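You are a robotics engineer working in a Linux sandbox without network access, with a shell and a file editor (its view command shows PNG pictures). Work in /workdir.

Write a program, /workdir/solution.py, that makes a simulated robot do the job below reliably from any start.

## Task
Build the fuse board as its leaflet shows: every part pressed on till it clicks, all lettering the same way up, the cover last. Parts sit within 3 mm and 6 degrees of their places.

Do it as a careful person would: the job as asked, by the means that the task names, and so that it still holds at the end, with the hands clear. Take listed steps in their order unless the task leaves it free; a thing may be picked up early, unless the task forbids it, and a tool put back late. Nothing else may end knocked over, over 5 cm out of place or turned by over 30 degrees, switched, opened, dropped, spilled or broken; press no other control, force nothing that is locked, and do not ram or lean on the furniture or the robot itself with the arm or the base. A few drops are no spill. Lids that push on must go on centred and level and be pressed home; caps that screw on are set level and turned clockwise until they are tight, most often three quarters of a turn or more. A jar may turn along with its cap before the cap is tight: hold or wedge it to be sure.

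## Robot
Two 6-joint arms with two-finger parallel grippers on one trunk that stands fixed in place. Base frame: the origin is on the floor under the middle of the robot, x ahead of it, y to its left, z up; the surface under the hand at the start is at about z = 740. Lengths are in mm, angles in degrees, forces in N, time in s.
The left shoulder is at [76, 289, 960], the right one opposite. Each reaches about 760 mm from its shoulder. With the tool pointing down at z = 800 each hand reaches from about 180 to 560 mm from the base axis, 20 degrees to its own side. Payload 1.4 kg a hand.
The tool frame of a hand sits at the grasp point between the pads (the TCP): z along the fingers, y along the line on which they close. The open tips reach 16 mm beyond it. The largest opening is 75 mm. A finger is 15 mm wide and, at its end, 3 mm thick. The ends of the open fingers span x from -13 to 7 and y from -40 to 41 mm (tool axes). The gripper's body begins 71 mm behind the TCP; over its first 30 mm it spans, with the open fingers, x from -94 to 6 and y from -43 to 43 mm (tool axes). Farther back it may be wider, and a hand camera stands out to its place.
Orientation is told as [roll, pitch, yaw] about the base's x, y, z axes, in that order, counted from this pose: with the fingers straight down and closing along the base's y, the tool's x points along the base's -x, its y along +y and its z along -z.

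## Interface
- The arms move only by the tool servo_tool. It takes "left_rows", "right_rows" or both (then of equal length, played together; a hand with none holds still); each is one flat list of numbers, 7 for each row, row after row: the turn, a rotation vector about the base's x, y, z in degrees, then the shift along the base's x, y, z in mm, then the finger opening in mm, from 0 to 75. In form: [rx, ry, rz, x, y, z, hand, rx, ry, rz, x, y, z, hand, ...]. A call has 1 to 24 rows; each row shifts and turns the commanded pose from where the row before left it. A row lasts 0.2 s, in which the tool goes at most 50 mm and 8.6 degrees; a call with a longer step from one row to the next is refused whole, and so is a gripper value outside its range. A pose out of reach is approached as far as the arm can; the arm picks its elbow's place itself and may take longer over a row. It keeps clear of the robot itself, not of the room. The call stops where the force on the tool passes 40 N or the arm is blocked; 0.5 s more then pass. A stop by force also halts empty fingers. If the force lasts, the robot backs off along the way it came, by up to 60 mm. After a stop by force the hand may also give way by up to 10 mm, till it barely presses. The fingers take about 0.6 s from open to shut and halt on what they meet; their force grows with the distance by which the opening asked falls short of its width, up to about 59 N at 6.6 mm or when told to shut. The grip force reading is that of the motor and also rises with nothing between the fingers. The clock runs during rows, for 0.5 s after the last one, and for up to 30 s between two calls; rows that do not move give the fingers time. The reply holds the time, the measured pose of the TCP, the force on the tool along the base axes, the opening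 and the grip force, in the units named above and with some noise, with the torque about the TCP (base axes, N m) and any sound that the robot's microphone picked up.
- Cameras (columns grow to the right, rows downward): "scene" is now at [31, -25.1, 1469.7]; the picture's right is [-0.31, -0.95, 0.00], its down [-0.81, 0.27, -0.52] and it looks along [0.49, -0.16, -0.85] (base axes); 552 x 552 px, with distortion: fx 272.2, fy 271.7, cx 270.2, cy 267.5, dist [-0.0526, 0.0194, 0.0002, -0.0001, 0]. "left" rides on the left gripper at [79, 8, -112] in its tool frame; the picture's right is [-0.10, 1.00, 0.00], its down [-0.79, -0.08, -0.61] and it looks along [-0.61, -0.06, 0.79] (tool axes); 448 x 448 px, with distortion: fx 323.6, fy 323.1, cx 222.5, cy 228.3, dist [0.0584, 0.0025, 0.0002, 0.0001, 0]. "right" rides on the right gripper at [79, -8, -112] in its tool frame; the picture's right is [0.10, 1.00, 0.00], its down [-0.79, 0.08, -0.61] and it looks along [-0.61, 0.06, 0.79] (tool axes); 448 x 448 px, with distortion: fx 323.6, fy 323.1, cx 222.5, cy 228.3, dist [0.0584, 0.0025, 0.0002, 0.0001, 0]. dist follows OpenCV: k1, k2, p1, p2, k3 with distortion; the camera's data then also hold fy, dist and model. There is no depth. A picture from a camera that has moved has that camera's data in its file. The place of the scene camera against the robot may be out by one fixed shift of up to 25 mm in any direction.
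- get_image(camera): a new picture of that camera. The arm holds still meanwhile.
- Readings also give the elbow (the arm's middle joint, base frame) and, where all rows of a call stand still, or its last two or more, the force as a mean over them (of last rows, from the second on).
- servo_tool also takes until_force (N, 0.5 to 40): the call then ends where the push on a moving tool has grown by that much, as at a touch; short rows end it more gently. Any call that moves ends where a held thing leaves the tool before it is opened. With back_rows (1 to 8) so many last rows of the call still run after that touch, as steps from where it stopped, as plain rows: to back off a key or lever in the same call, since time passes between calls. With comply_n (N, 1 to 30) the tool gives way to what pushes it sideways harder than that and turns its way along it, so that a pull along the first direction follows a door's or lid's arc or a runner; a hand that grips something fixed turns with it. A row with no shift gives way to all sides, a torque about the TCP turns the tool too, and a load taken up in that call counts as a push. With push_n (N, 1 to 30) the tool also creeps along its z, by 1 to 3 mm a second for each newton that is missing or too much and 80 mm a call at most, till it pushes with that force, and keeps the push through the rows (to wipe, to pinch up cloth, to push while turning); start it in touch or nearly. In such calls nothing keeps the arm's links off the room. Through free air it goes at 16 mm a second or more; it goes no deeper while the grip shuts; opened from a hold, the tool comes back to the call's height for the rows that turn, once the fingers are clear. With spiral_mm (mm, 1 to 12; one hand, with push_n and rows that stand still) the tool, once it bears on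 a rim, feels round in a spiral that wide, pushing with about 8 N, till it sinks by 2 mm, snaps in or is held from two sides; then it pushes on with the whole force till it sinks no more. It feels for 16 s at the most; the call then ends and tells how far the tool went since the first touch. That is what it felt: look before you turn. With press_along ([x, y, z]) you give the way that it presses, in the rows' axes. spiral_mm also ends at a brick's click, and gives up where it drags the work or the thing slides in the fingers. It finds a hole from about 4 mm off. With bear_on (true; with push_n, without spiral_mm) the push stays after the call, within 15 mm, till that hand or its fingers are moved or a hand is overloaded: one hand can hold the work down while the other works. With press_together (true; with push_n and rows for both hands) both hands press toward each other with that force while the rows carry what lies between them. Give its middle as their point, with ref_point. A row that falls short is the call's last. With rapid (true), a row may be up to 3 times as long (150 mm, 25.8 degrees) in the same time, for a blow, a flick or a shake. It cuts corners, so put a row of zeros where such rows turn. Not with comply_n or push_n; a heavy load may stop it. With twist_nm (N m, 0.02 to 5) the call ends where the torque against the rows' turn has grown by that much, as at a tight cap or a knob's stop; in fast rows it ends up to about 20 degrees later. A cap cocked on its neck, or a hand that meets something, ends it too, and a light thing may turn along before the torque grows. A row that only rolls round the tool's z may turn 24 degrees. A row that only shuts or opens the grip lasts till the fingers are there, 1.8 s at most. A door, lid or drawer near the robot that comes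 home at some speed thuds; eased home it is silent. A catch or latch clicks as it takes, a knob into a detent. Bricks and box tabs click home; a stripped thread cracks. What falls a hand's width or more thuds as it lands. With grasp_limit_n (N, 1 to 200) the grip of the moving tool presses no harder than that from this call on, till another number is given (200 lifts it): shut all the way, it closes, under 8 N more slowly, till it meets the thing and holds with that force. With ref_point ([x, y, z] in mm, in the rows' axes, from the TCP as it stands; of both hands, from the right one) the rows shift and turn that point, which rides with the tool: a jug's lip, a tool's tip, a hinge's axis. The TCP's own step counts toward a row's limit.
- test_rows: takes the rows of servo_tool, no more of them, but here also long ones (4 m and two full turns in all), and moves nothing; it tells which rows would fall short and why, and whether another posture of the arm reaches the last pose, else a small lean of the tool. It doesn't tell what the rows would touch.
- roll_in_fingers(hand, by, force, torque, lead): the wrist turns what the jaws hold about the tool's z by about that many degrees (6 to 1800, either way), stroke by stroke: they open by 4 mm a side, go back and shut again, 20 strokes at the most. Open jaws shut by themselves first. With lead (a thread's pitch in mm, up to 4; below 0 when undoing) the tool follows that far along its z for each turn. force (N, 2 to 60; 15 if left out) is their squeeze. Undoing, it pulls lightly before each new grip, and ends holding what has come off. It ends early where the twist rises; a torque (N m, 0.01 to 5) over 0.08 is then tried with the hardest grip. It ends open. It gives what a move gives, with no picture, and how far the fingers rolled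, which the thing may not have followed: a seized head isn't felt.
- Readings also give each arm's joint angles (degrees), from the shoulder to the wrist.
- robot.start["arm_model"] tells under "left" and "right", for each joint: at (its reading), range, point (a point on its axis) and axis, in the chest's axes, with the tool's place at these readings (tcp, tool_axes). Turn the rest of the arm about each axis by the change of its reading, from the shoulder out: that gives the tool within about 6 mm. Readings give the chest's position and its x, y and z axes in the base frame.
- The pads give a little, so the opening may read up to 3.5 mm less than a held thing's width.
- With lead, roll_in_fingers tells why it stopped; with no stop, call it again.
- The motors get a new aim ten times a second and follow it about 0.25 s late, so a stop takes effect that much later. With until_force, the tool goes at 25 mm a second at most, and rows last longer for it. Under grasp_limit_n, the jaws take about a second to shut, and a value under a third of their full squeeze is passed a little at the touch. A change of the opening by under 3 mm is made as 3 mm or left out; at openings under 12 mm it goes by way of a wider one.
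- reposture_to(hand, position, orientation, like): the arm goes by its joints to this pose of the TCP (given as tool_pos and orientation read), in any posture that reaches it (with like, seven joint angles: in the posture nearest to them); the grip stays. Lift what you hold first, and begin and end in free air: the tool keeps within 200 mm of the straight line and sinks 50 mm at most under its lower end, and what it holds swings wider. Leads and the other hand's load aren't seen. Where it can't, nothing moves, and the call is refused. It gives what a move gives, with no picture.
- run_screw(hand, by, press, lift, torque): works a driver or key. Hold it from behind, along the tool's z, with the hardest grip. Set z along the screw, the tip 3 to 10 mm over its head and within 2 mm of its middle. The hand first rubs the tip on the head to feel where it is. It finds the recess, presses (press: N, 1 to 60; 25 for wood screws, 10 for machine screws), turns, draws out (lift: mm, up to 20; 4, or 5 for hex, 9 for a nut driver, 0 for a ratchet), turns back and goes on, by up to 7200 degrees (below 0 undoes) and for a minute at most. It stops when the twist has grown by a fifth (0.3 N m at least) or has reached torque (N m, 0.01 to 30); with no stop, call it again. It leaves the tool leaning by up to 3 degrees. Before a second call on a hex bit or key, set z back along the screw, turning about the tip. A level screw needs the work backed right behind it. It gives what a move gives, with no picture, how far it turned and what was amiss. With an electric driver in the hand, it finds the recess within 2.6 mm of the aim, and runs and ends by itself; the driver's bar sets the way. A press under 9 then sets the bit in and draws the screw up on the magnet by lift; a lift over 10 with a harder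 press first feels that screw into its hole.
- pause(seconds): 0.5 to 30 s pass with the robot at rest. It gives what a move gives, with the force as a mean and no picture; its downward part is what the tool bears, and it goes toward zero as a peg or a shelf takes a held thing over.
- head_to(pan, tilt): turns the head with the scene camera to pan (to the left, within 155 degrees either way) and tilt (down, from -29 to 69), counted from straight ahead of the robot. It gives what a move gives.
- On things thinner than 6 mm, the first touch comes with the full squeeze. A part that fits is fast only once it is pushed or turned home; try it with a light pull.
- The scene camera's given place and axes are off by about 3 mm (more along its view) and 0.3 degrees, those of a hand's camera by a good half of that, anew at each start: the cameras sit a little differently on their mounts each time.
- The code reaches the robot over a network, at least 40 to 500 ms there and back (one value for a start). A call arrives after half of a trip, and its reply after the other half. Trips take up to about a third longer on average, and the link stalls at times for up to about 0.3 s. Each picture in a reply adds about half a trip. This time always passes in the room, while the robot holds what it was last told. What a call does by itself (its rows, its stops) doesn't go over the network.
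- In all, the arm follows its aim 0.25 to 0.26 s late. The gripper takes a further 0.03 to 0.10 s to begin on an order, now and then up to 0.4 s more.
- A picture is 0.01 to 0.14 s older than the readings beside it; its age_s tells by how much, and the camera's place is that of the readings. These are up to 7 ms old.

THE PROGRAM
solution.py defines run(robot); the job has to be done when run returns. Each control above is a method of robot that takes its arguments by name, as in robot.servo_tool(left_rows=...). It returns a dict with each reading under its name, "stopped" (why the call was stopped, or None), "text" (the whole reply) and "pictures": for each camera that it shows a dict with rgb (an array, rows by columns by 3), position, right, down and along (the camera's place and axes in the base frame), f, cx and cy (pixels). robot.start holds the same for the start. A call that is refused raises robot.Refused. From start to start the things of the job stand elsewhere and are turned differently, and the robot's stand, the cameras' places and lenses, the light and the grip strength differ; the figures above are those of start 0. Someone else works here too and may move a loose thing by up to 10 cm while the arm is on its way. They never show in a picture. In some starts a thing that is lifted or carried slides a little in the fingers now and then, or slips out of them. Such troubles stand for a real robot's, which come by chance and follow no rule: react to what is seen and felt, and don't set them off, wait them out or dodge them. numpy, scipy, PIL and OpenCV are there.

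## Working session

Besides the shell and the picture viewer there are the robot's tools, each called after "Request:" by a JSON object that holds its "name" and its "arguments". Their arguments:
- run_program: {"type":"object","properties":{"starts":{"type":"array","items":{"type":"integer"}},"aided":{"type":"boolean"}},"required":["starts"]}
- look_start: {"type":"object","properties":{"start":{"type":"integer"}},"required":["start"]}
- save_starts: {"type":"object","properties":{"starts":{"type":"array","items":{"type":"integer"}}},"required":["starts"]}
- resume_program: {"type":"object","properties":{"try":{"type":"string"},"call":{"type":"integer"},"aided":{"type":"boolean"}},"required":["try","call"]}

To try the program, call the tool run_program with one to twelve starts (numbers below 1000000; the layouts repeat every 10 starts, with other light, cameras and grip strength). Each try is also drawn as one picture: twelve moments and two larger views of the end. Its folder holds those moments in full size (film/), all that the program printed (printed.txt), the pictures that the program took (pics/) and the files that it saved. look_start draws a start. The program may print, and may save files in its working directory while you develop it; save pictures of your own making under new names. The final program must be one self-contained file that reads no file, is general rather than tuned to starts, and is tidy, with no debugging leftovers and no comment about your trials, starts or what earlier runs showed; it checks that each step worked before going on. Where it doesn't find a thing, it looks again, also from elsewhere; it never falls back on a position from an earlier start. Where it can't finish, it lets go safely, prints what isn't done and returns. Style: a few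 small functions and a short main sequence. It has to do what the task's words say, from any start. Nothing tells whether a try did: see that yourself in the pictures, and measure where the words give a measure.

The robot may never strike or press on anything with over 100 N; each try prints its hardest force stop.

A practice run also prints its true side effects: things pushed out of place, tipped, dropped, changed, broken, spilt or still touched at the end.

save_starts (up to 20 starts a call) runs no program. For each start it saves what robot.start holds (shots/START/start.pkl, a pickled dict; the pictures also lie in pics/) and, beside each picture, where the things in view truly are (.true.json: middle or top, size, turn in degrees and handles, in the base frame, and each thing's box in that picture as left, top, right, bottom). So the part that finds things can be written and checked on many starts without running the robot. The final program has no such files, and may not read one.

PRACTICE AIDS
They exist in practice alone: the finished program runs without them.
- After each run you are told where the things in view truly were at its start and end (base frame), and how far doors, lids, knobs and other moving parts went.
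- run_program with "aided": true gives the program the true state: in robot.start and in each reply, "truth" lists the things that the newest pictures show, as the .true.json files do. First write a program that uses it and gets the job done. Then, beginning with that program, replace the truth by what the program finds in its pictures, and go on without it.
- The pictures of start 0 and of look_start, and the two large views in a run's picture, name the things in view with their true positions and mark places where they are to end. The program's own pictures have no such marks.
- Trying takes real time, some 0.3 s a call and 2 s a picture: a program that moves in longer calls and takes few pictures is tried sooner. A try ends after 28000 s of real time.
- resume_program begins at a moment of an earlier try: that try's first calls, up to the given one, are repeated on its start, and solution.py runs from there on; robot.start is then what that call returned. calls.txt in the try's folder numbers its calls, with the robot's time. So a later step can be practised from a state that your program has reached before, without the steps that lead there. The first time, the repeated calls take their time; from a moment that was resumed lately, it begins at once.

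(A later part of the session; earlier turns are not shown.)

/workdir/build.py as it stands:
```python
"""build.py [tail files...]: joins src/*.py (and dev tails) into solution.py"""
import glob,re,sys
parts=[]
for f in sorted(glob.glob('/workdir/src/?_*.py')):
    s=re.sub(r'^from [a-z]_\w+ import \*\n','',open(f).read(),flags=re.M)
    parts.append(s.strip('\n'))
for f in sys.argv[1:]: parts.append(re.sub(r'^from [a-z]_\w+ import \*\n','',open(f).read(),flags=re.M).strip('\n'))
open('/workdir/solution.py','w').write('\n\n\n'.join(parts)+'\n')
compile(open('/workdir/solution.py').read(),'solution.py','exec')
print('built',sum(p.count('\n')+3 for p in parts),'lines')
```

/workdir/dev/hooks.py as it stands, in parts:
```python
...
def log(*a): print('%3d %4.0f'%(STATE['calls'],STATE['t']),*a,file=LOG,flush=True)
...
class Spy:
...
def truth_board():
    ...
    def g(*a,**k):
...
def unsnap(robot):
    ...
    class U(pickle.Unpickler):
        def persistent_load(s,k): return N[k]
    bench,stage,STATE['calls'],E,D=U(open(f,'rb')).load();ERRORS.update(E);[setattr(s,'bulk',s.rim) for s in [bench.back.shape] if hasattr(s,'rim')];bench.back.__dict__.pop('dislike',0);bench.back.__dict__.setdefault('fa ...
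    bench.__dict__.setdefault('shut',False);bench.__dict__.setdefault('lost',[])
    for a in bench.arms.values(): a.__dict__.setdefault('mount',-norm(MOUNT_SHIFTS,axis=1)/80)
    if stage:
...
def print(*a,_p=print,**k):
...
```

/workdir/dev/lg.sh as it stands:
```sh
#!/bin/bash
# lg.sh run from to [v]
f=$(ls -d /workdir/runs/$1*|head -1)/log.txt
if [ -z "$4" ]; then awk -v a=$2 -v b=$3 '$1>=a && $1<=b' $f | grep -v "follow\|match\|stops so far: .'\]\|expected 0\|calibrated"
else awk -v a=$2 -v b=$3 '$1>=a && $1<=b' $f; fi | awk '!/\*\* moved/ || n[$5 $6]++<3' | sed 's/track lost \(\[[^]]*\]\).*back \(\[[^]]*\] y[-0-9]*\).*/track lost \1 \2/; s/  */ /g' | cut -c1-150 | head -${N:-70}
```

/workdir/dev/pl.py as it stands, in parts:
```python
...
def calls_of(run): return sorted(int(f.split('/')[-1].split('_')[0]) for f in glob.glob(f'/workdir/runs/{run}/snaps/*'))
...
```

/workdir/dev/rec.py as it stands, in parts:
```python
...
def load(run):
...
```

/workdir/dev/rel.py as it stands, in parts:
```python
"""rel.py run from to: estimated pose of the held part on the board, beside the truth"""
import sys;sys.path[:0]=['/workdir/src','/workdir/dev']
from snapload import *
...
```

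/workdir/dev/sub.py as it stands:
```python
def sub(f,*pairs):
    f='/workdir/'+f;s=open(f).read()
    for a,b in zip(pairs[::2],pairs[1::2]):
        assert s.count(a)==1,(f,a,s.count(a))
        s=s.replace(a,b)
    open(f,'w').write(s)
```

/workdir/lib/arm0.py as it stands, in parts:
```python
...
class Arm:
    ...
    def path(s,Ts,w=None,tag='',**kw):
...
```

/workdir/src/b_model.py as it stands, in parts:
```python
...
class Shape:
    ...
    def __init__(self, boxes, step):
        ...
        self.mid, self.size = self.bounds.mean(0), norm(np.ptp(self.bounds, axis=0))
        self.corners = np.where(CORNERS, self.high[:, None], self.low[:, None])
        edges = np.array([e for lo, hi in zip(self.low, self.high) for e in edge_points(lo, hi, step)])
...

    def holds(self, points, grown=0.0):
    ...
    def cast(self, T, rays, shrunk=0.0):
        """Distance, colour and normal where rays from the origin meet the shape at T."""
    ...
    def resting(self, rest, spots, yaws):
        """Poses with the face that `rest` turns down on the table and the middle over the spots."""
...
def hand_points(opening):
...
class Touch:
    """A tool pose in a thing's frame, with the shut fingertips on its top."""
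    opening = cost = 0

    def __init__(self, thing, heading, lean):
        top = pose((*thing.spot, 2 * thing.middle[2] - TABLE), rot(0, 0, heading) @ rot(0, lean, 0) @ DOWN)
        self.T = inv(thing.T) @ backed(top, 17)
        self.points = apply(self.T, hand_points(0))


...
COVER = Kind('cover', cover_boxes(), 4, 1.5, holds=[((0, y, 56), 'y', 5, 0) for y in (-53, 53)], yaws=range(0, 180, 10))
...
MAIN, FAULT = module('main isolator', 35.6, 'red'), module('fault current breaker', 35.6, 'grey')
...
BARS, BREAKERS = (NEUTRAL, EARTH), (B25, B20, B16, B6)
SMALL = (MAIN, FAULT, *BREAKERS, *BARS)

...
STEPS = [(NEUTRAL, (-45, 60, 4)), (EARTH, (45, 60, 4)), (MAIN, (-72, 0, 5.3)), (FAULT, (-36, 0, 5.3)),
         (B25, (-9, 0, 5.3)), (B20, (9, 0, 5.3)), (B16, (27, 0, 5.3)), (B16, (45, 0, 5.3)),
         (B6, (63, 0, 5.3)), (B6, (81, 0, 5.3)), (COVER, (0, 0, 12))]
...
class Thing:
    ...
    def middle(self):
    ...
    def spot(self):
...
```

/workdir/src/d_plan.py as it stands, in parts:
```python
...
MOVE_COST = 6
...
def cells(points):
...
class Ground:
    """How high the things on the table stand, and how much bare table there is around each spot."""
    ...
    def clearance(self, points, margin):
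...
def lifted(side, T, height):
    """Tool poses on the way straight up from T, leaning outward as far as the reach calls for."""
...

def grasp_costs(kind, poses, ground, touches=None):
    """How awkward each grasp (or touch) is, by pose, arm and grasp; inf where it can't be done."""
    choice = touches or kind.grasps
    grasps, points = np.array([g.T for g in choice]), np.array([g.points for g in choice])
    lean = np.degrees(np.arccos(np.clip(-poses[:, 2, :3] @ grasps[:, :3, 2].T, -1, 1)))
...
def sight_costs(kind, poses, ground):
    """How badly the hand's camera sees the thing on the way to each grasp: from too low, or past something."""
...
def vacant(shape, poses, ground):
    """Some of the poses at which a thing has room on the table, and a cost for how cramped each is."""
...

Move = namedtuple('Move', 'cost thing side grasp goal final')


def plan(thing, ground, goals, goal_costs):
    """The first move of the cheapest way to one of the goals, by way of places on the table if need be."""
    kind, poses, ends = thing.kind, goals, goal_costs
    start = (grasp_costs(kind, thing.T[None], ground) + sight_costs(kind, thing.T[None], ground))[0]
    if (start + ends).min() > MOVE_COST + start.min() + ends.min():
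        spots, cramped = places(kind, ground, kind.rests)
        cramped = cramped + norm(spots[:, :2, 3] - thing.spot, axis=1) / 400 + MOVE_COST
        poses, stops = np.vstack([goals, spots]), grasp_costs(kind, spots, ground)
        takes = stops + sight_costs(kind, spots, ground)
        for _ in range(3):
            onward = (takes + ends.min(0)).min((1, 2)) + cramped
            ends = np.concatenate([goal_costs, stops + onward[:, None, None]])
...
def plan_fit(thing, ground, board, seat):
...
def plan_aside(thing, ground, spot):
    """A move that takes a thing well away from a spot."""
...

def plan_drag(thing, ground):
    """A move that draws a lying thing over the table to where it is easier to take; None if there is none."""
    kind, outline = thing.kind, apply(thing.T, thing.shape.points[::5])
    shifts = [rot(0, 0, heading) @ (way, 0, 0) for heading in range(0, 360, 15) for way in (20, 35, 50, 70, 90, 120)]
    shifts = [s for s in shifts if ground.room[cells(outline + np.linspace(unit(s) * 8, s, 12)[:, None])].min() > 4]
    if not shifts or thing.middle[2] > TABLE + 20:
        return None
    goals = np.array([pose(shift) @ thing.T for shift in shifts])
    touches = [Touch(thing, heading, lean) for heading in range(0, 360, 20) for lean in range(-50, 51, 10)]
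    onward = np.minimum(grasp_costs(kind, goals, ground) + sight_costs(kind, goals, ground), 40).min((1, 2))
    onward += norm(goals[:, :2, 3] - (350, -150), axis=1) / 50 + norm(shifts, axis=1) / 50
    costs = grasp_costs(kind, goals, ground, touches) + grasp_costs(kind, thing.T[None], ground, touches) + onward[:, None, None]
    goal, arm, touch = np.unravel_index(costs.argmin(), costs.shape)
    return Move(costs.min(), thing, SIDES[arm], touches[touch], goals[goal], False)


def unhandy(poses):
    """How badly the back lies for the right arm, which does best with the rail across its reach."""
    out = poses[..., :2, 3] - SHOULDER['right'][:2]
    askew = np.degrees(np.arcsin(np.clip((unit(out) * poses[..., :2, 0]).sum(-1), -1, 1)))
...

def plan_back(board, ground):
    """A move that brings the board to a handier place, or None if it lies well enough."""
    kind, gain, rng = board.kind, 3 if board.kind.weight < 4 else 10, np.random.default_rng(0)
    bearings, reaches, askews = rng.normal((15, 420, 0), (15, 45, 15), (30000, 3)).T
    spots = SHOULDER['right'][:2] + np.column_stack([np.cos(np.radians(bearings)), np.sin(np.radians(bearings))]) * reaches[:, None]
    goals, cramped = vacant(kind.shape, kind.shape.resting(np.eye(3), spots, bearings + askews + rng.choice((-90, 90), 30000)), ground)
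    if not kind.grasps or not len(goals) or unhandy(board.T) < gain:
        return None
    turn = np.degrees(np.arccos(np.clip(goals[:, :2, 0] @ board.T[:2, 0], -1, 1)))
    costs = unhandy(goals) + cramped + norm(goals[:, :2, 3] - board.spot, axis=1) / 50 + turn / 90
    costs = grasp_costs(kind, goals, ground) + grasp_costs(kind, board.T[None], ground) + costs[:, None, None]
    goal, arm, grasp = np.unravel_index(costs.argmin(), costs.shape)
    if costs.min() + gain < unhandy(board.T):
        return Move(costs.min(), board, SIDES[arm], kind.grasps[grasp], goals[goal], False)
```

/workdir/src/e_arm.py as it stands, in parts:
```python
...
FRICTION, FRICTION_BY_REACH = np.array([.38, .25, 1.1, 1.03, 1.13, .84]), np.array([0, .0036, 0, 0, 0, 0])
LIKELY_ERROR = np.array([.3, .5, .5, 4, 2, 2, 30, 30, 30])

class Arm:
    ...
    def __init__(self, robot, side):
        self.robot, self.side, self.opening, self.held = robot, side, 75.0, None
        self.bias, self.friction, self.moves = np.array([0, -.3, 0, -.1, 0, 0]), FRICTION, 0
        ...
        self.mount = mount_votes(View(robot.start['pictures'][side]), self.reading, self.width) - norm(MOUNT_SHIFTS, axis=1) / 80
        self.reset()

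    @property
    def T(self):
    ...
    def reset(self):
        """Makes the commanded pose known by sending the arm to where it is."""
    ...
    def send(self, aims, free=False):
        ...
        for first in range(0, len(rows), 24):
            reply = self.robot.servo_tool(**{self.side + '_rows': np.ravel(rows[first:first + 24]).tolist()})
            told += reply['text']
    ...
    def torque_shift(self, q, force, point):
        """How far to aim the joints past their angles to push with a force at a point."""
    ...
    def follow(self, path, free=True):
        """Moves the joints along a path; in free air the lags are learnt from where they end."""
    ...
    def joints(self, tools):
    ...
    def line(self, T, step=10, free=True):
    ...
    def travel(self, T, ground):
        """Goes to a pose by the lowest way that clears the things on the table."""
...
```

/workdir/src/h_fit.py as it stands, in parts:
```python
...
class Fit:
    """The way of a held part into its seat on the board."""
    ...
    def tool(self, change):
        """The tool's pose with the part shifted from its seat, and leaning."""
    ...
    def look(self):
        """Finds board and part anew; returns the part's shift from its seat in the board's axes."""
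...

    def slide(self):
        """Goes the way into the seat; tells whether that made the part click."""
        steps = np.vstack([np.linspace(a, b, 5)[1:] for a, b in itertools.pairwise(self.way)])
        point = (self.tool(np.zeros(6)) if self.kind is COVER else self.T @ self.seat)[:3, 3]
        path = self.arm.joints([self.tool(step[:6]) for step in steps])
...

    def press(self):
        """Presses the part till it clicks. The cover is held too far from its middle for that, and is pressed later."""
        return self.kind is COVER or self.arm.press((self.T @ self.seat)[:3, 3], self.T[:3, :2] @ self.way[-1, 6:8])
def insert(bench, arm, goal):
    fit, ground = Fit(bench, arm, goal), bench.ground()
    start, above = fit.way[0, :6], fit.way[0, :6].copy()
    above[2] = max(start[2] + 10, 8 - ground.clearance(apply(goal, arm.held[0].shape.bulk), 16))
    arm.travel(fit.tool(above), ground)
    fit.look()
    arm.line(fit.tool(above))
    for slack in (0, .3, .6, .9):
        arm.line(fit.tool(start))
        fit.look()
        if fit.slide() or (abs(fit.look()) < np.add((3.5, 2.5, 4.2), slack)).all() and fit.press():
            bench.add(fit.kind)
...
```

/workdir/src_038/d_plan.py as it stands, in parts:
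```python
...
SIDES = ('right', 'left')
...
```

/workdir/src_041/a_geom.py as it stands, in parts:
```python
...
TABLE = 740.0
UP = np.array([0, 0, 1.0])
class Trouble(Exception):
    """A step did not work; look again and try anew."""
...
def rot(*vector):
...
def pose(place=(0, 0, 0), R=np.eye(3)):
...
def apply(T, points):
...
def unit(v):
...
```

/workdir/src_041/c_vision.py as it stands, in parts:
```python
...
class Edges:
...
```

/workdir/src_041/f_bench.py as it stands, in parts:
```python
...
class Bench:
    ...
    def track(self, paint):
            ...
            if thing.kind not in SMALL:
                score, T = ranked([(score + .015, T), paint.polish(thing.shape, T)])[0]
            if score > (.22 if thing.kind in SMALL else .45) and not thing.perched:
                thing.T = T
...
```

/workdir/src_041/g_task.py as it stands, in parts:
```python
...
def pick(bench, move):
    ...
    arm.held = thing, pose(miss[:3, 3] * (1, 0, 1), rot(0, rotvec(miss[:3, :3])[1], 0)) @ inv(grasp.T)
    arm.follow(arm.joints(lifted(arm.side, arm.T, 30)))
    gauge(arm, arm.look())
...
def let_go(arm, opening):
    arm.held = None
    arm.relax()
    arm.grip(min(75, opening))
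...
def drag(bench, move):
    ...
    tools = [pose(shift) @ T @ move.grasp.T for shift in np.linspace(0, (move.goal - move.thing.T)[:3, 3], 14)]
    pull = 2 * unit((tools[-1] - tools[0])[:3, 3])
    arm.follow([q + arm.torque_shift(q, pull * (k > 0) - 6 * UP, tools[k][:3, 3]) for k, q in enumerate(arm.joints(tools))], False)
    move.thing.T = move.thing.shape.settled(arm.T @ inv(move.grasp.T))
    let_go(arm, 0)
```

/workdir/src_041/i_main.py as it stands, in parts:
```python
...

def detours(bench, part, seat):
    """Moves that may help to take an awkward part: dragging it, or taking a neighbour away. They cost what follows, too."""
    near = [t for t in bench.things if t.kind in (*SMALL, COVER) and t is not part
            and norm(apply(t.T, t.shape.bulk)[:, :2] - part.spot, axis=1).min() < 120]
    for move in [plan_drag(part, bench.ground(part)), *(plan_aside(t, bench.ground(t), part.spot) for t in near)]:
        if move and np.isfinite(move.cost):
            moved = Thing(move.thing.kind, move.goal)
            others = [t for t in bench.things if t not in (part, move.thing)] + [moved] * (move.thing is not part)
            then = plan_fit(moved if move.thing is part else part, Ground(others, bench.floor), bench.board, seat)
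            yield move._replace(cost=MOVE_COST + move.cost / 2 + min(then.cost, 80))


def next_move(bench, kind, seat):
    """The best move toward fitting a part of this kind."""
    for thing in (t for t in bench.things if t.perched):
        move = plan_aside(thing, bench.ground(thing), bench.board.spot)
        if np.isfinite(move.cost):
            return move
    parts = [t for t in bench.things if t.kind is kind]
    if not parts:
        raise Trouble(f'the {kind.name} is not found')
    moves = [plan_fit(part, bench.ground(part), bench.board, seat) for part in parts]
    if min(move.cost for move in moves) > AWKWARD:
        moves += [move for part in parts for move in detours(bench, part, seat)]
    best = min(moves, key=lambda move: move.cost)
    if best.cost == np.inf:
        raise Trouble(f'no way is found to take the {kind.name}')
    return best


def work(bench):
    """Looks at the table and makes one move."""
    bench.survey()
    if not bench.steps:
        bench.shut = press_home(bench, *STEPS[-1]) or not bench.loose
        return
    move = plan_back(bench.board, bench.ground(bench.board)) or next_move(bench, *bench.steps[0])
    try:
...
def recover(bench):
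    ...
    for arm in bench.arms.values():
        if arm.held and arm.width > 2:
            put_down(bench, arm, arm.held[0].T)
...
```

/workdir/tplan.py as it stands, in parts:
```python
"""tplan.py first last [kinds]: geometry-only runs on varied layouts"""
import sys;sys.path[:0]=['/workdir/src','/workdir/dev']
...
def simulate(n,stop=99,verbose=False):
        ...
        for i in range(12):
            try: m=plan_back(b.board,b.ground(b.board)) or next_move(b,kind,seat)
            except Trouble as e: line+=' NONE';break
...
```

```bash
cd /workdir; cat > t.py <<'E'
import sys;sys.path[:0]=['/workdir/dev']
from sub import sub
sub('src/b_model.py',
"""        self.corners = np.where(""","""        self.centroid = np.average((self.low + self.high) / 2, 0, (self.high - self.low).prod(1))
        self.corners = np.where(""",
'''    """A tool pose in a thing's frame, with the shut fingertips on its top."""''',
'''    """A tool pose in a thing's frame, with the shut fingertips on its top, over its centroid."""''',
"""        top = pose((*thing.spot, 2 * thing.middle[2] - TABLE), rot(0, 0, heading) @ rot(0, lean, 0) @ DOWN)
        self.T = inv(thing.T) @ backed(top, 17)
        self.points = apply(self.T, hand_points(0))
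""","""        above = apply(thing.T, thing.shape.centroid) + 100 * UP
        depth = thing.shape.cast(pose(-above) @ thing.T, -UP[None])[0][0]
        self.T = inv(thing.T) @ backed(pose(above - depth * UP, rot(0, 0, heading) @ rot(0, lean, 0) @ DOWN), 17)
        self.points = apply(self.T, hand_points(0))
        self.clear = not thing.shape.holds(apply(backed(self.T, 10), hand_points(0))).any()
""")
s=open('src/d_plan.py').read()
old=s[s.index('def plan_drag'):s.index('def unhandy')]
old2=s[s.index('def plan_back'):]
sub('src/d_plan.py',old,'''def plan_drag(thing, ground):
    """A move that draws a lying part, or the board, over the table to where it is handier."""
    kind, outline = thing.kind, apply(thing.T, thing.shape.points[::5])
    shifts = [rot(0, 0, heading) @ (way, 0, 0) for heading in range(0, 360, 15) for way in (20, 35, 50, 70, 90, 120)]
    shifts = [s for s in shifts if ground.room[cells(outline + np.linspace(unit(s) * 8, s, 12)[:, None])].min() > 4]
    if not shifts or kind is COVER or (kind in SMALL and thing.middle[2] > TABLE + 20):
        return NO_MOVE
    goals = np.array([pose(shift) @ thing.T for shift in shifts])
    touches = [Touch(thing, heading, lean) for heading in range(0, 360, 20) for lean in range(-50, 51, 10)]
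    touches = [touch for touch in touches if touch.clear]
    if kind in SMALL:
        onward = np.minimum(grasp_costs(kind, goals, ground) + sight_costs(kind, goals, ground), 40).min((1, 2))
        onward += norm(goals[:, :2, 3] - (350, -150), axis=1) / 50
    else:
        onward = unhandy(goals)
    return cheapest(thing, ground, goals, onward + norm(shifts, axis=1) / 50, touches)


''',old2,'''def plan_back(board, ground):
    """A move that brings the board to a handier place, or None if it lies well enough."""
    enough, rng = unhandy(board.T) - (3 if board.kind.weight < 4 else 10), np.random.default_rng(0)
    if enough < 0:
        return None
    bearings, reaches, askews = rng.normal((15, 420, 0), (15, 45, 15), (30000, 3)).T
    spots = SHOULDER['right'] + Rotation.from_rotvec(np.outer(bearings, UP), degrees=True).apply(np.outer(reaches, (1, 0, 0)))
    goals = board.shape.resting(np.eye(3), spots[:, :2], bearings + askews + rng.choice((-90, 90), 30000))
    goals, cramped = vacant(board.shape, goals, ground)
    turns = np.degrees(np.arccos(np.clip(goals[:, :2, 0] @ board.T[:2, 0], -1, 1)))
    costs = unhandy(goals) + cramped + norm(goals[:, :2, 3] - board.spot, axis=1) / 50 + turns / 90
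    move = cheapest(board, ground, goals, costs, board.kind.grasps)
    if move.cost > enough > 6:
        move = plan_drag(board, ground)
    return move if move.cost < enough else None
''',
"""Move = namedtuple('Move', 'cost thing side grasp goal final')

""","""Move = namedtuple('Move', 'cost thing side grasp goal final')
NO_MOVE = Move(np.inf, *[None] * 5)


def cheapest(thing, ground, goals, costs, grasps):
    \"\"\"The cheapest move straight to one of the goals.\"\"\"
    if not len(goals) or not grasps:
        return NO_MOVE
    ends, start = (grasp_costs(thing.kind, poses, ground, grasps) for poses in (goals, thing.T[None]))
    costs = start + ends + costs[:, None, None]
    goal, arm, grasp = np.unravel_index(costs.argmin(), costs.shape)
    return Move(costs.min(), thing, SIDES[arm], grasps[grasp], goals[goal], False)

""",
'''def grasp_costs(kind, poses, ground, touches=None):
    """How awkward each grasp (or touch) is, by pose, arm and grasp; inf where it can't be done."""
    choice = touches or kind.grasps
''','''def grasp_costs(kind, poses, ground, choice=None):
    """How awkward each grasp (or touch) is, by pose, arm and grasp; inf where it can't be done."""
    choice = choice or kind.grasps
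''')
sub('src/i_main.py',"if move and np.isfinite(move.cost):","if np.isfinite(move.cost):")
sub('src/g_task.py','''    pull = 2 * unit((tools[-1] - tools[0])[:3, 3])
    arm.follow([q + arm.torque_shift(q, pull * (k > 0) - 6 * UP, tools[k][:3, 3]) for k, q in enumerate(arm.joints(tools))], False)
''','''    push = 4 + 1.5 * max(1.3, move.thing.kind.weight)
    forces = np.outer(np.arange(14) > 0, .4 * push * unit((tools[-1] - tools[0])[:3, 3])) - push * UP
    arm.follow([q + arm.torque_shift(q, force, U[:3, 3]) for q, force, U in zip(arm.joints(tools), forces, tools)], False)
''')
sub('src/f_bench.py','''                score, T = ranked([(score + .015, T), paint.polish(thing.shape, T)])[0]
''','''                shoved = paint.slide(thing.shape, thing.T, 110, 14)[1]
                score, T = ranked([(score + .015, T), paint.polish(thing.shape, T), paint.polish(thing.shape, shoved)])[0]
''')
sub('src/h_fit.py','''    def slide(self):
        """Goes the way into the seat; tells whether that made the part click."""
        steps = np.vstack([np.linspace(a, b, 5)[1:] for a, b in itertools.pairwise(self.way)])
''','''    def slide(self, lean, twist):
        """Goes the way into the seat, a module with some more lean and twist; tells whether that made the part click."""
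        steps = np.vstack([np.linspace(a, b, 5)[1:] for a, b in itertools.pairwise(self.way)])
        if self.kind in MODULES:
            steps[:, 4:6] += lean, twist
''',
'''    def press(self):
''','''    def seated(self, slack):
        """Whether the part is seen to lie in its seat."""
        return (abs(self.look()) < np.add(5 if self.kind is COVER else (3.5, 2.5, 4.2), slack)).all()

    def press(self):
''',
'''    fit, ground = Fit(bench, arm, goal), bench.ground()
''','''    fit, ground = Fit(bench, arm, goal), bench.ground()
    if apply(inv(arm.held[1]), hand_points(arm.width))[:, 2].min() < 7.5:
        raise Trouble(f'the {fit.kind.name} is held too low')
''',
"    for slack in (0, .3, .6, .9):","    for slack, lean, twist in ((0, 0, 0), (.3, 1.2, 0), (.6, 1.5, .8), (.9, 2, -.8)):",
"if fit.slide() or (abs(fit.look()) < np.add((3.5, 2.5, 4.2), slack)).all() and fit.press():","if fit.slide(lean, twist) or fit.seated(slack) and fit.press():")
sub('src/b_model.py',"SMALL = (MAIN, FAULT, *BREAKERS, *BARS)","MODULES = (MAIN, FAULT, *BREAKERS)\nSMALL = (*MODULES, *BARS)")
E
python3 t.py; cat > t.py <<'E'
import sys;sys.path[:0]=['/workdir/src','/workdir/dev']
from pl import *
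from i_main import *
import time
b,_=load('041_start66',[c for c in calls_of('041_start66') if c>=54][0])
b.board.shape
for n in range(11):
    t0=time.time();m=plan_back(b.board,b.ground(b.board))
    print(n,b.board.spot.round(),'%.0f'%unhandy(b.board.T),m and (round(m.cost,1),m.side,type(m.grasp).__name__,m.goal[:2,3].round(),(m.grasp.T@pose((0,0,17)))[:3,3].round(),(b.board.T@m.grasp.T)[:3,2].round(2)),'%.1fs'%(time.time()-t0))
    b.add(b.steps[0][0])
E
python3 t.py
```

```text
0 [ 557. -147.] 14 (np.float64(6.7), 'right', 'Grasp', array([ 500., -148.]), array([0., 0., 6.]), array([ 0.,  0., -1.])) 0.3s
1 [ 557. -147.] 14 (np.float64(6.7), 'right', 'Grasp', array([ 500., -148.]), array([0., 0., 6.]), array([ 0.,  0., -1.])) 0.2s
2 [ 557. -147.] 14 (np.float64(6.7), 'right', 'Grasp', array([ 500., -148.]), array([0., 0., 6.]), array([ 0.,  0., -1.])) 0.2s
3 [ 557. -147.] 14 None 0.3s
4 [ 557. -147.] 14 None 0.2s
5 [ 557. -147.] 14 None 0.2s
6 [ 557. -147.] 14 None 0.2s
7 [ 557. -147.] 14 None 0.3s
8 [ 557. -147.] 14 None 0.2s
9 [ 557. -147.] 14 None 0.2s
10 [ 557. -147.] 14 None 0.2s
```

```bash
cd /workdir; cat > t.py <<'E'
import sys;sys.path[:0]=['/workdir/dev']
from sub import sub
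sub('src/d_plan.py','''    """A move that brings the board to a handier place, or None if it lies well enough."""
    enough, rng = unhandy(board.T) - (3 if board.kind.weight < 4 else 10), np.random.default_rng(0)
    if enough < 0:
        return None
''','''    """A move that carries or draws the board to a handier place."""
    rng = np.random.default_rng(0)
''','''    move = cheapest(board, ground, goals, costs, board.kind.grasps)
    if move.cost > enough > 6:
        move = plan_drag(board, ground)
    return move if move.cost < enough else None
''','''    return best(cheapest(board, ground, goals, costs, board.kind.grasps), plan_drag(board, ground))
''','''        onward = unhandy(goals)
''','''        onward = unhandy(goals) + 3
''','''def cheapest(''','''def best(*moves):
    return min(moves, key=lambda move: move.cost)


def cheapest(''')
s=open('src/i_main.py').read()
old=s[s.index('def detours'):s.index('def work')]
sub('src/i_main.py',old,'''def detours(bench, part, seat):
    """Moves that may help to fit an awkward part: of itself, the board or a neighbour. They cost what follows, too."""
    board = bench.board
    near = [t for t in bench.things if t.kind in (*SMALL, COVER) and t is not part
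            and norm(apply(t.T, t.shape.bulk)[:, :2] - part.spot, axis=1).min() < 120]
    for move in [plan_drag(part, bench.ground(part)), plan_back(board, bench.ground(board)),
                 *(plan_aside(t, bench.ground(t), part.spot) for t in near)]:
        if np.isfinite(move.cost):
            after = {t: Thing(t.kind, move.goal) if t is move.thing else t for t in bench.things}
            then = plan_fit(after.pop(part), Ground(after.values(), bench.floor), after[board], seat)
            yield move._replace(cost=MOVE_COST + move.cost / 2 + min(then.cost, 80))


def next_move(bench, kind, seat):
    """The best move toward fitting a part of this kind."""
    board, gain = bench.board, 3 if kind in (*BARS, MAIN) else 10
    for thing in (t for t in bench.things if t.perched):
        move = plan_aside(thing, bench.ground(thing), board.spot)
        if np.isfinite(move.cost):
            return move
    move = plan_back(board, bench.ground(board))
    if move.cost + gain < unhandy(board.T):
        return move
    parts = [t for t in bench.things if t.kind is kind]
    if not parts:
        raise Trouble(f'the {kind.name} is not found')
    move = best(*(plan_fit(part, bench.ground(part), board, seat) for part in parts))
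    if move.cost > AWKWARD:
        move = best(move, *(detour for part in parts for detour in detours(bench, part, seat)))
    if move.cost == np.inf:
        raise Trouble(f'no way is found to take the {kind.name}')
    return move


''',"plan_back(bench.board, bench.ground(bench.board)) or next_move","next_move")
sub('tplan.py',"plan_back(b.board,b.ground(b.board)) or next_move","next_move")
E
python3 t.py; cat > t.py <<'E'
import sys;sys.path[:0]=['/workdir/src','/workdir/dev']
from pl import *
from i_main import *
import time
for x in (571,600):
  b,_=load('041_start66',[c for c in calls_of('041_start66') if c>=54][0]);b.board.T[0,3]=x
  for n in range(11):
    t0=time.time();m=plan_back(b.board,b.ground(b.board));k,seat=b.steps[0];part=[t for t in b.things if t.kind is k][0]
    if n in (0,2,3,4,6,9,10): print(n,b.board.spot.round(),'%.0f'%unhandy(b.board.T),m.thing and (round(float(m.cost),1),m.side,type(m.grasp).__name__,m.goal[:2,3].round(),(m.grasp.T@pose((0,0,17)))[:3,3].round(),(b.board.T@m.grasp.T)[:3,2].round(2)),'%.1fs'%(time.time()-t0),'fit %.0f'%plan_fit(part,b.ground(part),b.board,seat).cost)
    b.things.remove(part);b.add(k)
E
python3 t.py
```

```text
0 [ 571. -147.] 16 (9.8, 'right', 'Touch', array([ 455., -178.]), array([0., 1., 4.]), array([ 0.3,  0.1, -0.9])) 0.5s fit inf
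2 [ 571. -147.] 16 (9.9, 'right', 'Touch', array([ 455., -178.]), array([0., 8., 4.]), array([ 0.3,  0.1, -0.9])) 0.4s fit 31
3 [ 571. -147.] 16 (10.1, 'right', 'Touch', array([ 455., -178.]), array([-26.,   5.,   4.]), array([ 0.3,  0.1, -0.9])) 0.5s fit 20
4 [ 571. -147.] 16 (10.6, 'right', 'Touch', array([ 455., -178.]), array([-29.,   4.,  71.]), array([ 0.5, -0. , -0.9])) 0.5s fit 11
6 [ 571. -147.] 16 (10.5, 'right', 'Touch', array([ 455., -178.]), array([-23.,   3.,  71.]), array([ 0.3,  0.1, -0.9])) 0.5s fit 15
9 [ 571. -147.] 16 (10.1, 'right', 'Touch', array([ 455., -178.]), array([-7.,  2., 71.]), array([ 0.3,  0.1, -0.9])) 0.5s fit inf
10 [ 571. -147.] 16 (10.0, 'right', 'Touch', array([ 455., -178.]), array([-0.,  2., 71.]), array([ 0.3,  0.1, -0.9])) 0.7s fit 2
0 [ 600. -147.] 22 (inf, 'right', 'Grasp', array([ 495., -131.]), array([0., 0., 6.]), array([ 0.,  0., -1.])) 0.2s fit inf
2 [ 600. -147.] 22 (inf, 'right', 'Grasp', array([ 495., -131.]), array([0., 0., 6.]), array([ 0.,  0., -1.])) 0.3s fit inf
3 [ 600. -147.] 22 (inf, 'right', 'Grasp', array([ 495., -131.]), array([0., 0., 6.]), array([ 0.,  0., -1.])) 0.3s fit inf
4 [ 600. -147.] 22 (inf, 'right', 'Grasp', array([ 495., -131.]), array([0., 0., 6.]), array([ 0.,  0., -1.])) 0.5s fit inf
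6 [ 600. -147.] 22 None 0.2s fit inf
9 [ 600. -147.] 22 None 0.3s fit inf
10 [ 600. -147.] 22 None 0.3s fit 3
```

```bash
cd /workdir; sed -i 's/np.linspace(unit(s) \* 8, s, 12)/np.linspace(unit(s) * 14, s, 12)/' src/d_plan.py; N=60 dev/lg.sh 040_start57 440 560 | grep -v "let_go" | cut -c1-165
```

```text
442 914 held w 44.5 [-0.5 1. 1.4 0. 0.3 0.1]
442 914 PUT [ 554.2 -395.5 740. ] yaw -84
455 936 track lost [] [472.0, -166.0] y-78
455 936 PICK fault current breaker [ 554.9 -398.1] right y -7.5 lean 8 cost 3
458 943 identify fault current breaker 0.47 [ 554.8 -396.8 775.6] off [-0.1 0. ] yaw -84 up 1.00 ['fault curre [555.0, -395.0] y-83 t0 z740.0'] pic 45
466 954 held w 44.5 [ 0.4 -0.4 1.4 -0.4 0.6 -0.2]
466 954 INSERT fault current breaker q [ 19.9 41. 85.9 52.2 96.4 101.7]
467 957 !! servo_tool ['stopped in row 6 (right hand): the held thing left the tool; the commanded pose is now the measured one'] stopped in row 6 (ri
468 957 TROUBLE the right arm stopped in row 6 (right hand): the held thing left the tool; the commanded pose is now the measured one
474 968 track lost [] [472.0, -166.0] y-78
477 974 identify fault current breaker 0.77 [ 558.4 -446.3 755.9] off [-3.7 -4.9] yaw -155 up -0.01 ['fault curre [559.0, -445.0] y173 t90 z740.0'] pi
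480 981 track lost [] [472.0, -166.0] y-78
480 981 PICK fault current breaker [ 562.1 -453.1] right y -105.0 lean 15 cost 22
483 991 identify fault current breaker 0.57 [ 559.3 -444.7 757.5] off [ 0. -0.] yaw -49 up -0.00 ['fault curre [559.0, -445.0] y173 t90 z740.0'] pic 4
489 1000 held w 44.5 [1.5 0.5 0.6 0.5 0.2 0. ]
489 1000 PUT [ 512.2 -492.7 757.8] yaw 77
500 1019 track lost [] [472.0, -166.0] y-78
500 1019 PICK fault current breaker [ 532. -459.4] right y -60.0 lean 30 cost 15
503 1030 identify fault current breaker 0.76 [ 521.8 -453. 759.2] off [-0. 0.] yaw -138 up -0.01 ['fault curre [523.0, -453.0] y-102 t90 z740.0'] pic 
509 1039 held w 44.5 [-1.9 0.4 5. -0.3 -0. -0.1]
509 1039 PUT [ 516.4 -487.4 740. ] yaw -94
520 1063 track lost [] [472.0, -166.0] y-78
520 1063 PICK fault current breaker [ 519.9 -481.1] right y 0.0 lean 0 cost 4
524 1073 identify fault current breaker 0.77 [ 519.7 -480. 776.9] off [-0. 0.] yaw -94 up 1.00 ['fault curre [522.0, -480.0] y-94 t0 z740.0'] pic 524
530 1082 held w 44.5 [-0.6 0.3 2.2 -0.8 0.4 -0.1]
530 1082 INSERT fault current breaker q [ 28. 43.2 82.9 50.6 88.6 -70.5]
531 1084 !! servo_tool ['heard: thud, thud', 'stopped in row 6 (right hand): the held thing left the tool; the commanded pose is now the measured one'
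532 1085 TROUBLE the right arm stopped in row 6 (right hand): the held thing left the tool; the commanded pose is now the measured one
534 1088 TROUBLE the right arm does not reach there
537 1094 track lost [] [472.0, -166.0] y-78
541 1102 identify fault current breaker 0.28 [774.5 -45.3 778.8] off [-35.6 -31.3] yaw 108 up 1.00 [] pic 541
547 1117 identify black breaker 0.27 [ 814.2 -431.8 778.7] off [17.3 40.3] yaw -88 up 1.00 [] pic 547
549 1123 identify fault current breaker 0.26 [ 755.4 -419. 766.1] off [-41.5 53.1] yaw 101 up 0.04 [] pic 549
552 1132 identify nothing [ 449.6 -528.3] []
556 1145 identify nothing [ 449.6 -528.3] []
```

```bash
cd /workdir; python3 - <<'E'
import sys;sys.path[:0]=['/workdir/dev']
from sub import sub
sub('dev/hooks.py',"bench.back.__dict__.pop('dislike',0);","bench.back.shape.__dict__.setdefault('centroid',bench.back.shape.mid);")
E
cat > dev/x6.py <<'E'
SOFT=0
def insert(bench,arm,goal):
    fit,ground=Fit(bench,arm,goal),bench.ground();above=fit.way[0,:6].copy()
    above[2]=max(above[2]+10,8-ground.clearance(apply(goal,arm.held[0].shape.bulk),16))
    if SOFT:
        real=bench.robot.r.servo_tool
        bench.robot.servo_tool=lambda **k:real(grasp_limit_n=SOFT,**k)
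    try: arm.travel(fit.tool(above),ground)
    except Trouble as e: print(e)
    print(arm.T[:3,3],arm.width,arm.reply['right_grip_force'],[l for l in arm.reply['text'].split('\n') if 'heard' in l])
    for k in range(2):
        r=bench.robot.get_image(camera='scene');print([(o['centre'],o['tilt']) for o in r['truth'] if o['name'].startswith('fault')]);bench.robot.pause(seconds=1)
    raise SystemExit
E
python3 build.py dev/truth.py dev/x6.py dev/hooks.py; echo "040_start57 530" > dev/resume.txt; ls runs/040_start57/snaps | grep "^530"
```

```text
built 1739 lines
530_1081.7.pkl
```

Request:
{"name": "resume_program", "arguments": {"try": "040_start57", "call": 530, "aided": true}}

```text
start 57: the program ran to its end; ended at 1089 s after 6 calls; force stops 0; side effects: wf safety on the floor; picture: runs/042_start57/film.png
truly, at the start (base frame, mm): fuse board back middle [494.0, -150.0, 752.0], turned 1.0 degrees; blue neutral bar middle [333.0, -211.0, 746.0], turned -89.0 degrees; green earth bar middle [321.0, -3.0, 746.0], turned -167.0 degrees; main isolator middle [585.0, -462.0, 758.0], turned 102.0 degrees; fault current breaker middle [569.0, -316.0, 758.0], turned 20.0 degrees; yellow lever breaker middle [456.0, -19.0, 778.0], turned -83.0 degrees; blue lever breaker middle [558.0, 104.0, 778.0], turned -113.0 degrees; black lever breaker middle [591.0, -12.0, 778.0], turned -107.0 degrees; black lever breaker middle [418.0, 74.0, 778.0], turned -66.0 degrees; green lever breaker middle [719.0, 132.0, 778.0], turned -63.0 degrees; green lever breaker middle [517.0, 46.0, 778.0], turned -101.0 degrees; fuse board cover middle [370.0, -415.0, 771.0], turned 82.0 degrees; screw foot middle [405.0, 410.0, 766.0], turned -90.0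 degrees; screw foot middle [405.0, 330.0, 766.0], turned -90.0 degrees; thick pine block middle [445.0, 370.0, 753.0], turned -90.0 degrees; screw foot middle [485.0, 410.0, 766.0], turned -90.0 degrees
truly, at the end (base frame, mm): fuse board back middle [472.0, -166.0, 752.0], turned -78.0 degrees; blue neutral bar middle [522.0, -110.0, 757.0], turned -78.0 degrees; green earth bar middle [540.0, -198.0, 757.0], turned -78.0 degrees; main isolator middle [458.0, -95.0, 783.0], turned -77.0 degrees; fault current breaker middle [487.0, -491.0, 38.0], turned 121.0 degrees; yellow lever breaker middle [456.0, -19.0, 778.0], turned -83.0 degrees; blue lever breaker middle [558.0, 104.0, 778.0], turned -113.0 degrees; black lever breaker middle [591.0, -12.0, 778.0], turned -107.0 degrees; black lever breaker middle [418.0, 74.0, 778.0], turned -66.0 degrees; green lever breaker middle [719.0, 132.0, 778.0], turned -63.0 degrees; green lever breaker middle [517.0, 46.0, 778.0], turned -101.0 degrees; fuse board cover middle [370.0, -415.0, 771.0], turned 82.0 degrees; screw foot middle [405.0, 410.0, 766.0], turned -90.0 degrees; screw foot middle [405.0, 330.0, 766.0], turned -90.0 degrees; thick pine block middle [445.0, 370.0, 753.0], turned -90.0 degrees; screw foot middle [485.0, 410.0, 766.0], turned -90.0 degrees
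the right arm stopped in row 6 (right hand): the held thing left the tool; the commanded pose is now the measured one
[ 524.3 -485.4  922.8] 0.0 46.2 []
[([487.0, -491.0, 38.0], 0)]
[([487.0, -491.0, 38.0], 0)]
calls 536 t 1088.5 cpu 0
```

```bash
cd /workdir; sed -i 's/^SOFT=0/SOFT=20/' dev/x6.py; python3 build.py dev/truth.py dev/x6.py dev/hooks.py
```

```text
built 1739 lines
```

Request:
{"name": "resume_program", "arguments": {"try": "040_start57", "call": 530, "aided": true}}

```text
start 57: the program ran to its end; ended at 1088 s after 6 calls; force stops 0; side effects: none; picture: runs/043_start57/film.png
truly, at the start (base frame, mm): fuse board back middle [494.0, -150.0, 752.0], turned 1.0 degrees; blue neutral bar middle [333.0, -211.0, 746.0], turned -89.0 degrees; green earth bar middle [321.0, -3.0, 746.0], turned -167.0 degrees; main isolator middle [585.0, -462.0, 758.0], turned 102.0 degrees; fault current breaker middle [569.0, -316.0, 758.0], turned 20.0 degrees; yellow lever breaker middle [456.0, -19.0, 778.0], turned -83.0 degrees; blue lever breaker middle [558.0, 104.0, 778.0], turned -113.0 degrees; black lever breaker middle [591.0, -12.0, 778.0], turned -107.0 degrees; black lever breaker middle [418.0, 74.0, 778.0], turned -66.0 degrees; green lever breaker middle [719.0, 132.0, 778.0], turned -63.0 degrees; green lever breaker middle [517.0, 46.0, 778.0], turned -101.0 degrees; fuse board cover middle [370.0, -415.0, 771.0], turned 82.0 degrees; screw foot middle [405.0, 410.0, 766.0], turned -90.0 degrees; screw foot middle [405.0, 330.0, 766.0], turned -90.0 degrees; thick pine block middle [445.0, 370.0, 753.0], turned -90.0 degrees; screw foot middle [485.0, 410.0, 766.0], turned -90.0 degrees
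truly, at the end (base frame, mm): fuse board back middle [472.0, -166.0, 752.0], turned -78.0 degrees; blue neutral bar middle [522.0, -110.0, 757.0], turned -78.0 degrees; green earth bar middle [540.0, -198.0, 757.0], turned -78.0 degrees; main isolator middle [458.0, -95.0, 783.0], turned -77.0 degrees; fault current breaker middle [529.0, -559.0, 758.0], turned 88.0 degrees; yellow lever breaker middle [456.0, -19.0, 778.0], turned -83.0 degrees; blue lever breaker middle [558.0, 104.0, 778.0], turned -113.0 degrees; black lever breaker middle [591.0, -12.0, 778.0], turned -107.0 degrees; black lever breaker middle [418.0, 74.0, 778.0], turned -66.0 degrees; green lever breaker middle [719.0, 132.0, 778.0], turned -63.0 degrees; green lever breaker middle [517.0, 46.0, 778.0], turned -101.0 degrees; fuse board cover middle [370.0, -415.0, 771.0], turned 82.0 degrees; screw foot middle [405.0, 410.0, 766.0], turned -90.0 degrees; screw foot middle [405.0, 330.0, 766.0], turned -90.0 degrees; thick pine block middle [445.0, 370.0, 753.0], turned -90.0 degrees; screw foot middle [485.0, 410.0, 766.0], turned -90.0 degrees
the right arm stopped in row 6 (right hand): the held thing left the tool; the commanded pose is now the measured one
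[ 522.1 -484.8  923. ] 17.7 0.1 []
[([529.0, -559.0, 758.0], 90)]
[([529.0, -559.0, 758.0], 90)]
calls 535 t 1088.1 cpu 0
```

```bash
cd /workdir; cat > t.py <<'E'
import sys;sys.path[:0]=['/workdir/dev']
from sub import sub
sub('src/e_arm.py',"LIKELY_ERROR =","GENTLE, FIRM = 25, 200\nLIKELY_ERROR =",
"self.robot, self.side, self.opening, self.held = robot, side, 75.0, None",
"self.robot, self.side, self.opening, self.squeeze, self.held, self.emptied = robot, side, 75.0, FIRM, None, False",
"self.robot.servo_tool(**{self.side + '_rows': np.ravel(rows[first:first + 24]).tolist()})",
"self.robot.servo_tool(**{self.side + '_rows': np.ravel(rows[first:first + 24]).tolist()},\n                                          grasp_limit_n=self.squeeze)",
"""                self.reset()
                if free or 'left the tool' in told:
""","""                self.emptied = 'left the tool' in told
                self.reset()
                if free or self.emptied:
""")
sub('src/g_task.py',"""    arm.follow(arm.joints(lifted(""","""    arm.squeeze = GENTLE if thing.kind in SMALL else FIRM
    arm.follow(arm.joints(lifted(""",
"    arm.held = None\n","    arm.held, arm.emptied, arm.squeeze = None, False, FIRM\n")
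sub('src/h_fit.py',"""    fit.look()
    arm.line(fit.tool(above))
""","""    fit.look()
    arm.squeeze = FIRM
    arm.line(fit.tool(above))
""")
sub('src/i_main.py',"if arm.held and arm.width > 2:","if arm.held and arm.width > 2 and not arm.emptied:")
sub('dev/hooks.py',"a.__dict__.setdefault('mount',-norm(MOUNT_SHIFTS,axis=1)/80)","a.__dict__.setdefault('squeeze',200);a.__dict__.setdefault('emptied',False)")
E
python3 t.py; cat > dev/x7.py <<'E'
X=dict(when=None,done=set())
_next_move=next_move
def next_move(bench,kind,seat):
    n=len(STEPS)-len(bench.steps)
    if X['when'] is None: k=int(abs(sum(bench.robot.start['left_tool_pos']))*10)%3;X['when']=[(0,4,8),(2,5,10),(1,3,7)][k]
    board=bench.board
    if n in X['when'] and n not in X['done'] and unhandy(board.T)<12:
        X['done'].add(n);g=bench.ground(board);out=apply(board.T,board.shape.points[::5])
        S=[rot(0,0,h)@(w,0,0) for h in range(0,360,15) for w in (40,55,70,85,100)]
        S=[s for s in S if g.room[cells(out+np.linspace(unit(s)*14,s,12)[:,None])].min()>10]
        if S:
            goals=np.array([pose(s)@board.T for s in S]);T=[Touch(board,h,l) for h in range(0,360,20) for l in range(-50,51,10)]
            m=cheapest(board,g,goals,-unhandy(goals)-np.array(S)[:,0]/5,[t for t in T if t.clear])
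            if np.isfinite(m.cost): X['hide']=True;return m
    return _next_move(bench,kind,seat)
_drag=drag
def drag(bench,move):
    T0=move.thing.T;a=truth_board()[:26];_drag(bench,move);bench.arms[move.side].look();log('DRAGGED',move.thing.kind.name,len(STEPS)-len(bench.steps),(move.goal-T0)[:2,3],a,'->',truth_board()[:26])
    if X.pop('hide',0): move.thing.T=T0
E
python3 build.py dev/truth.py dev/x7.py dev/hooks.py
```

```text
built 1750 lines
```

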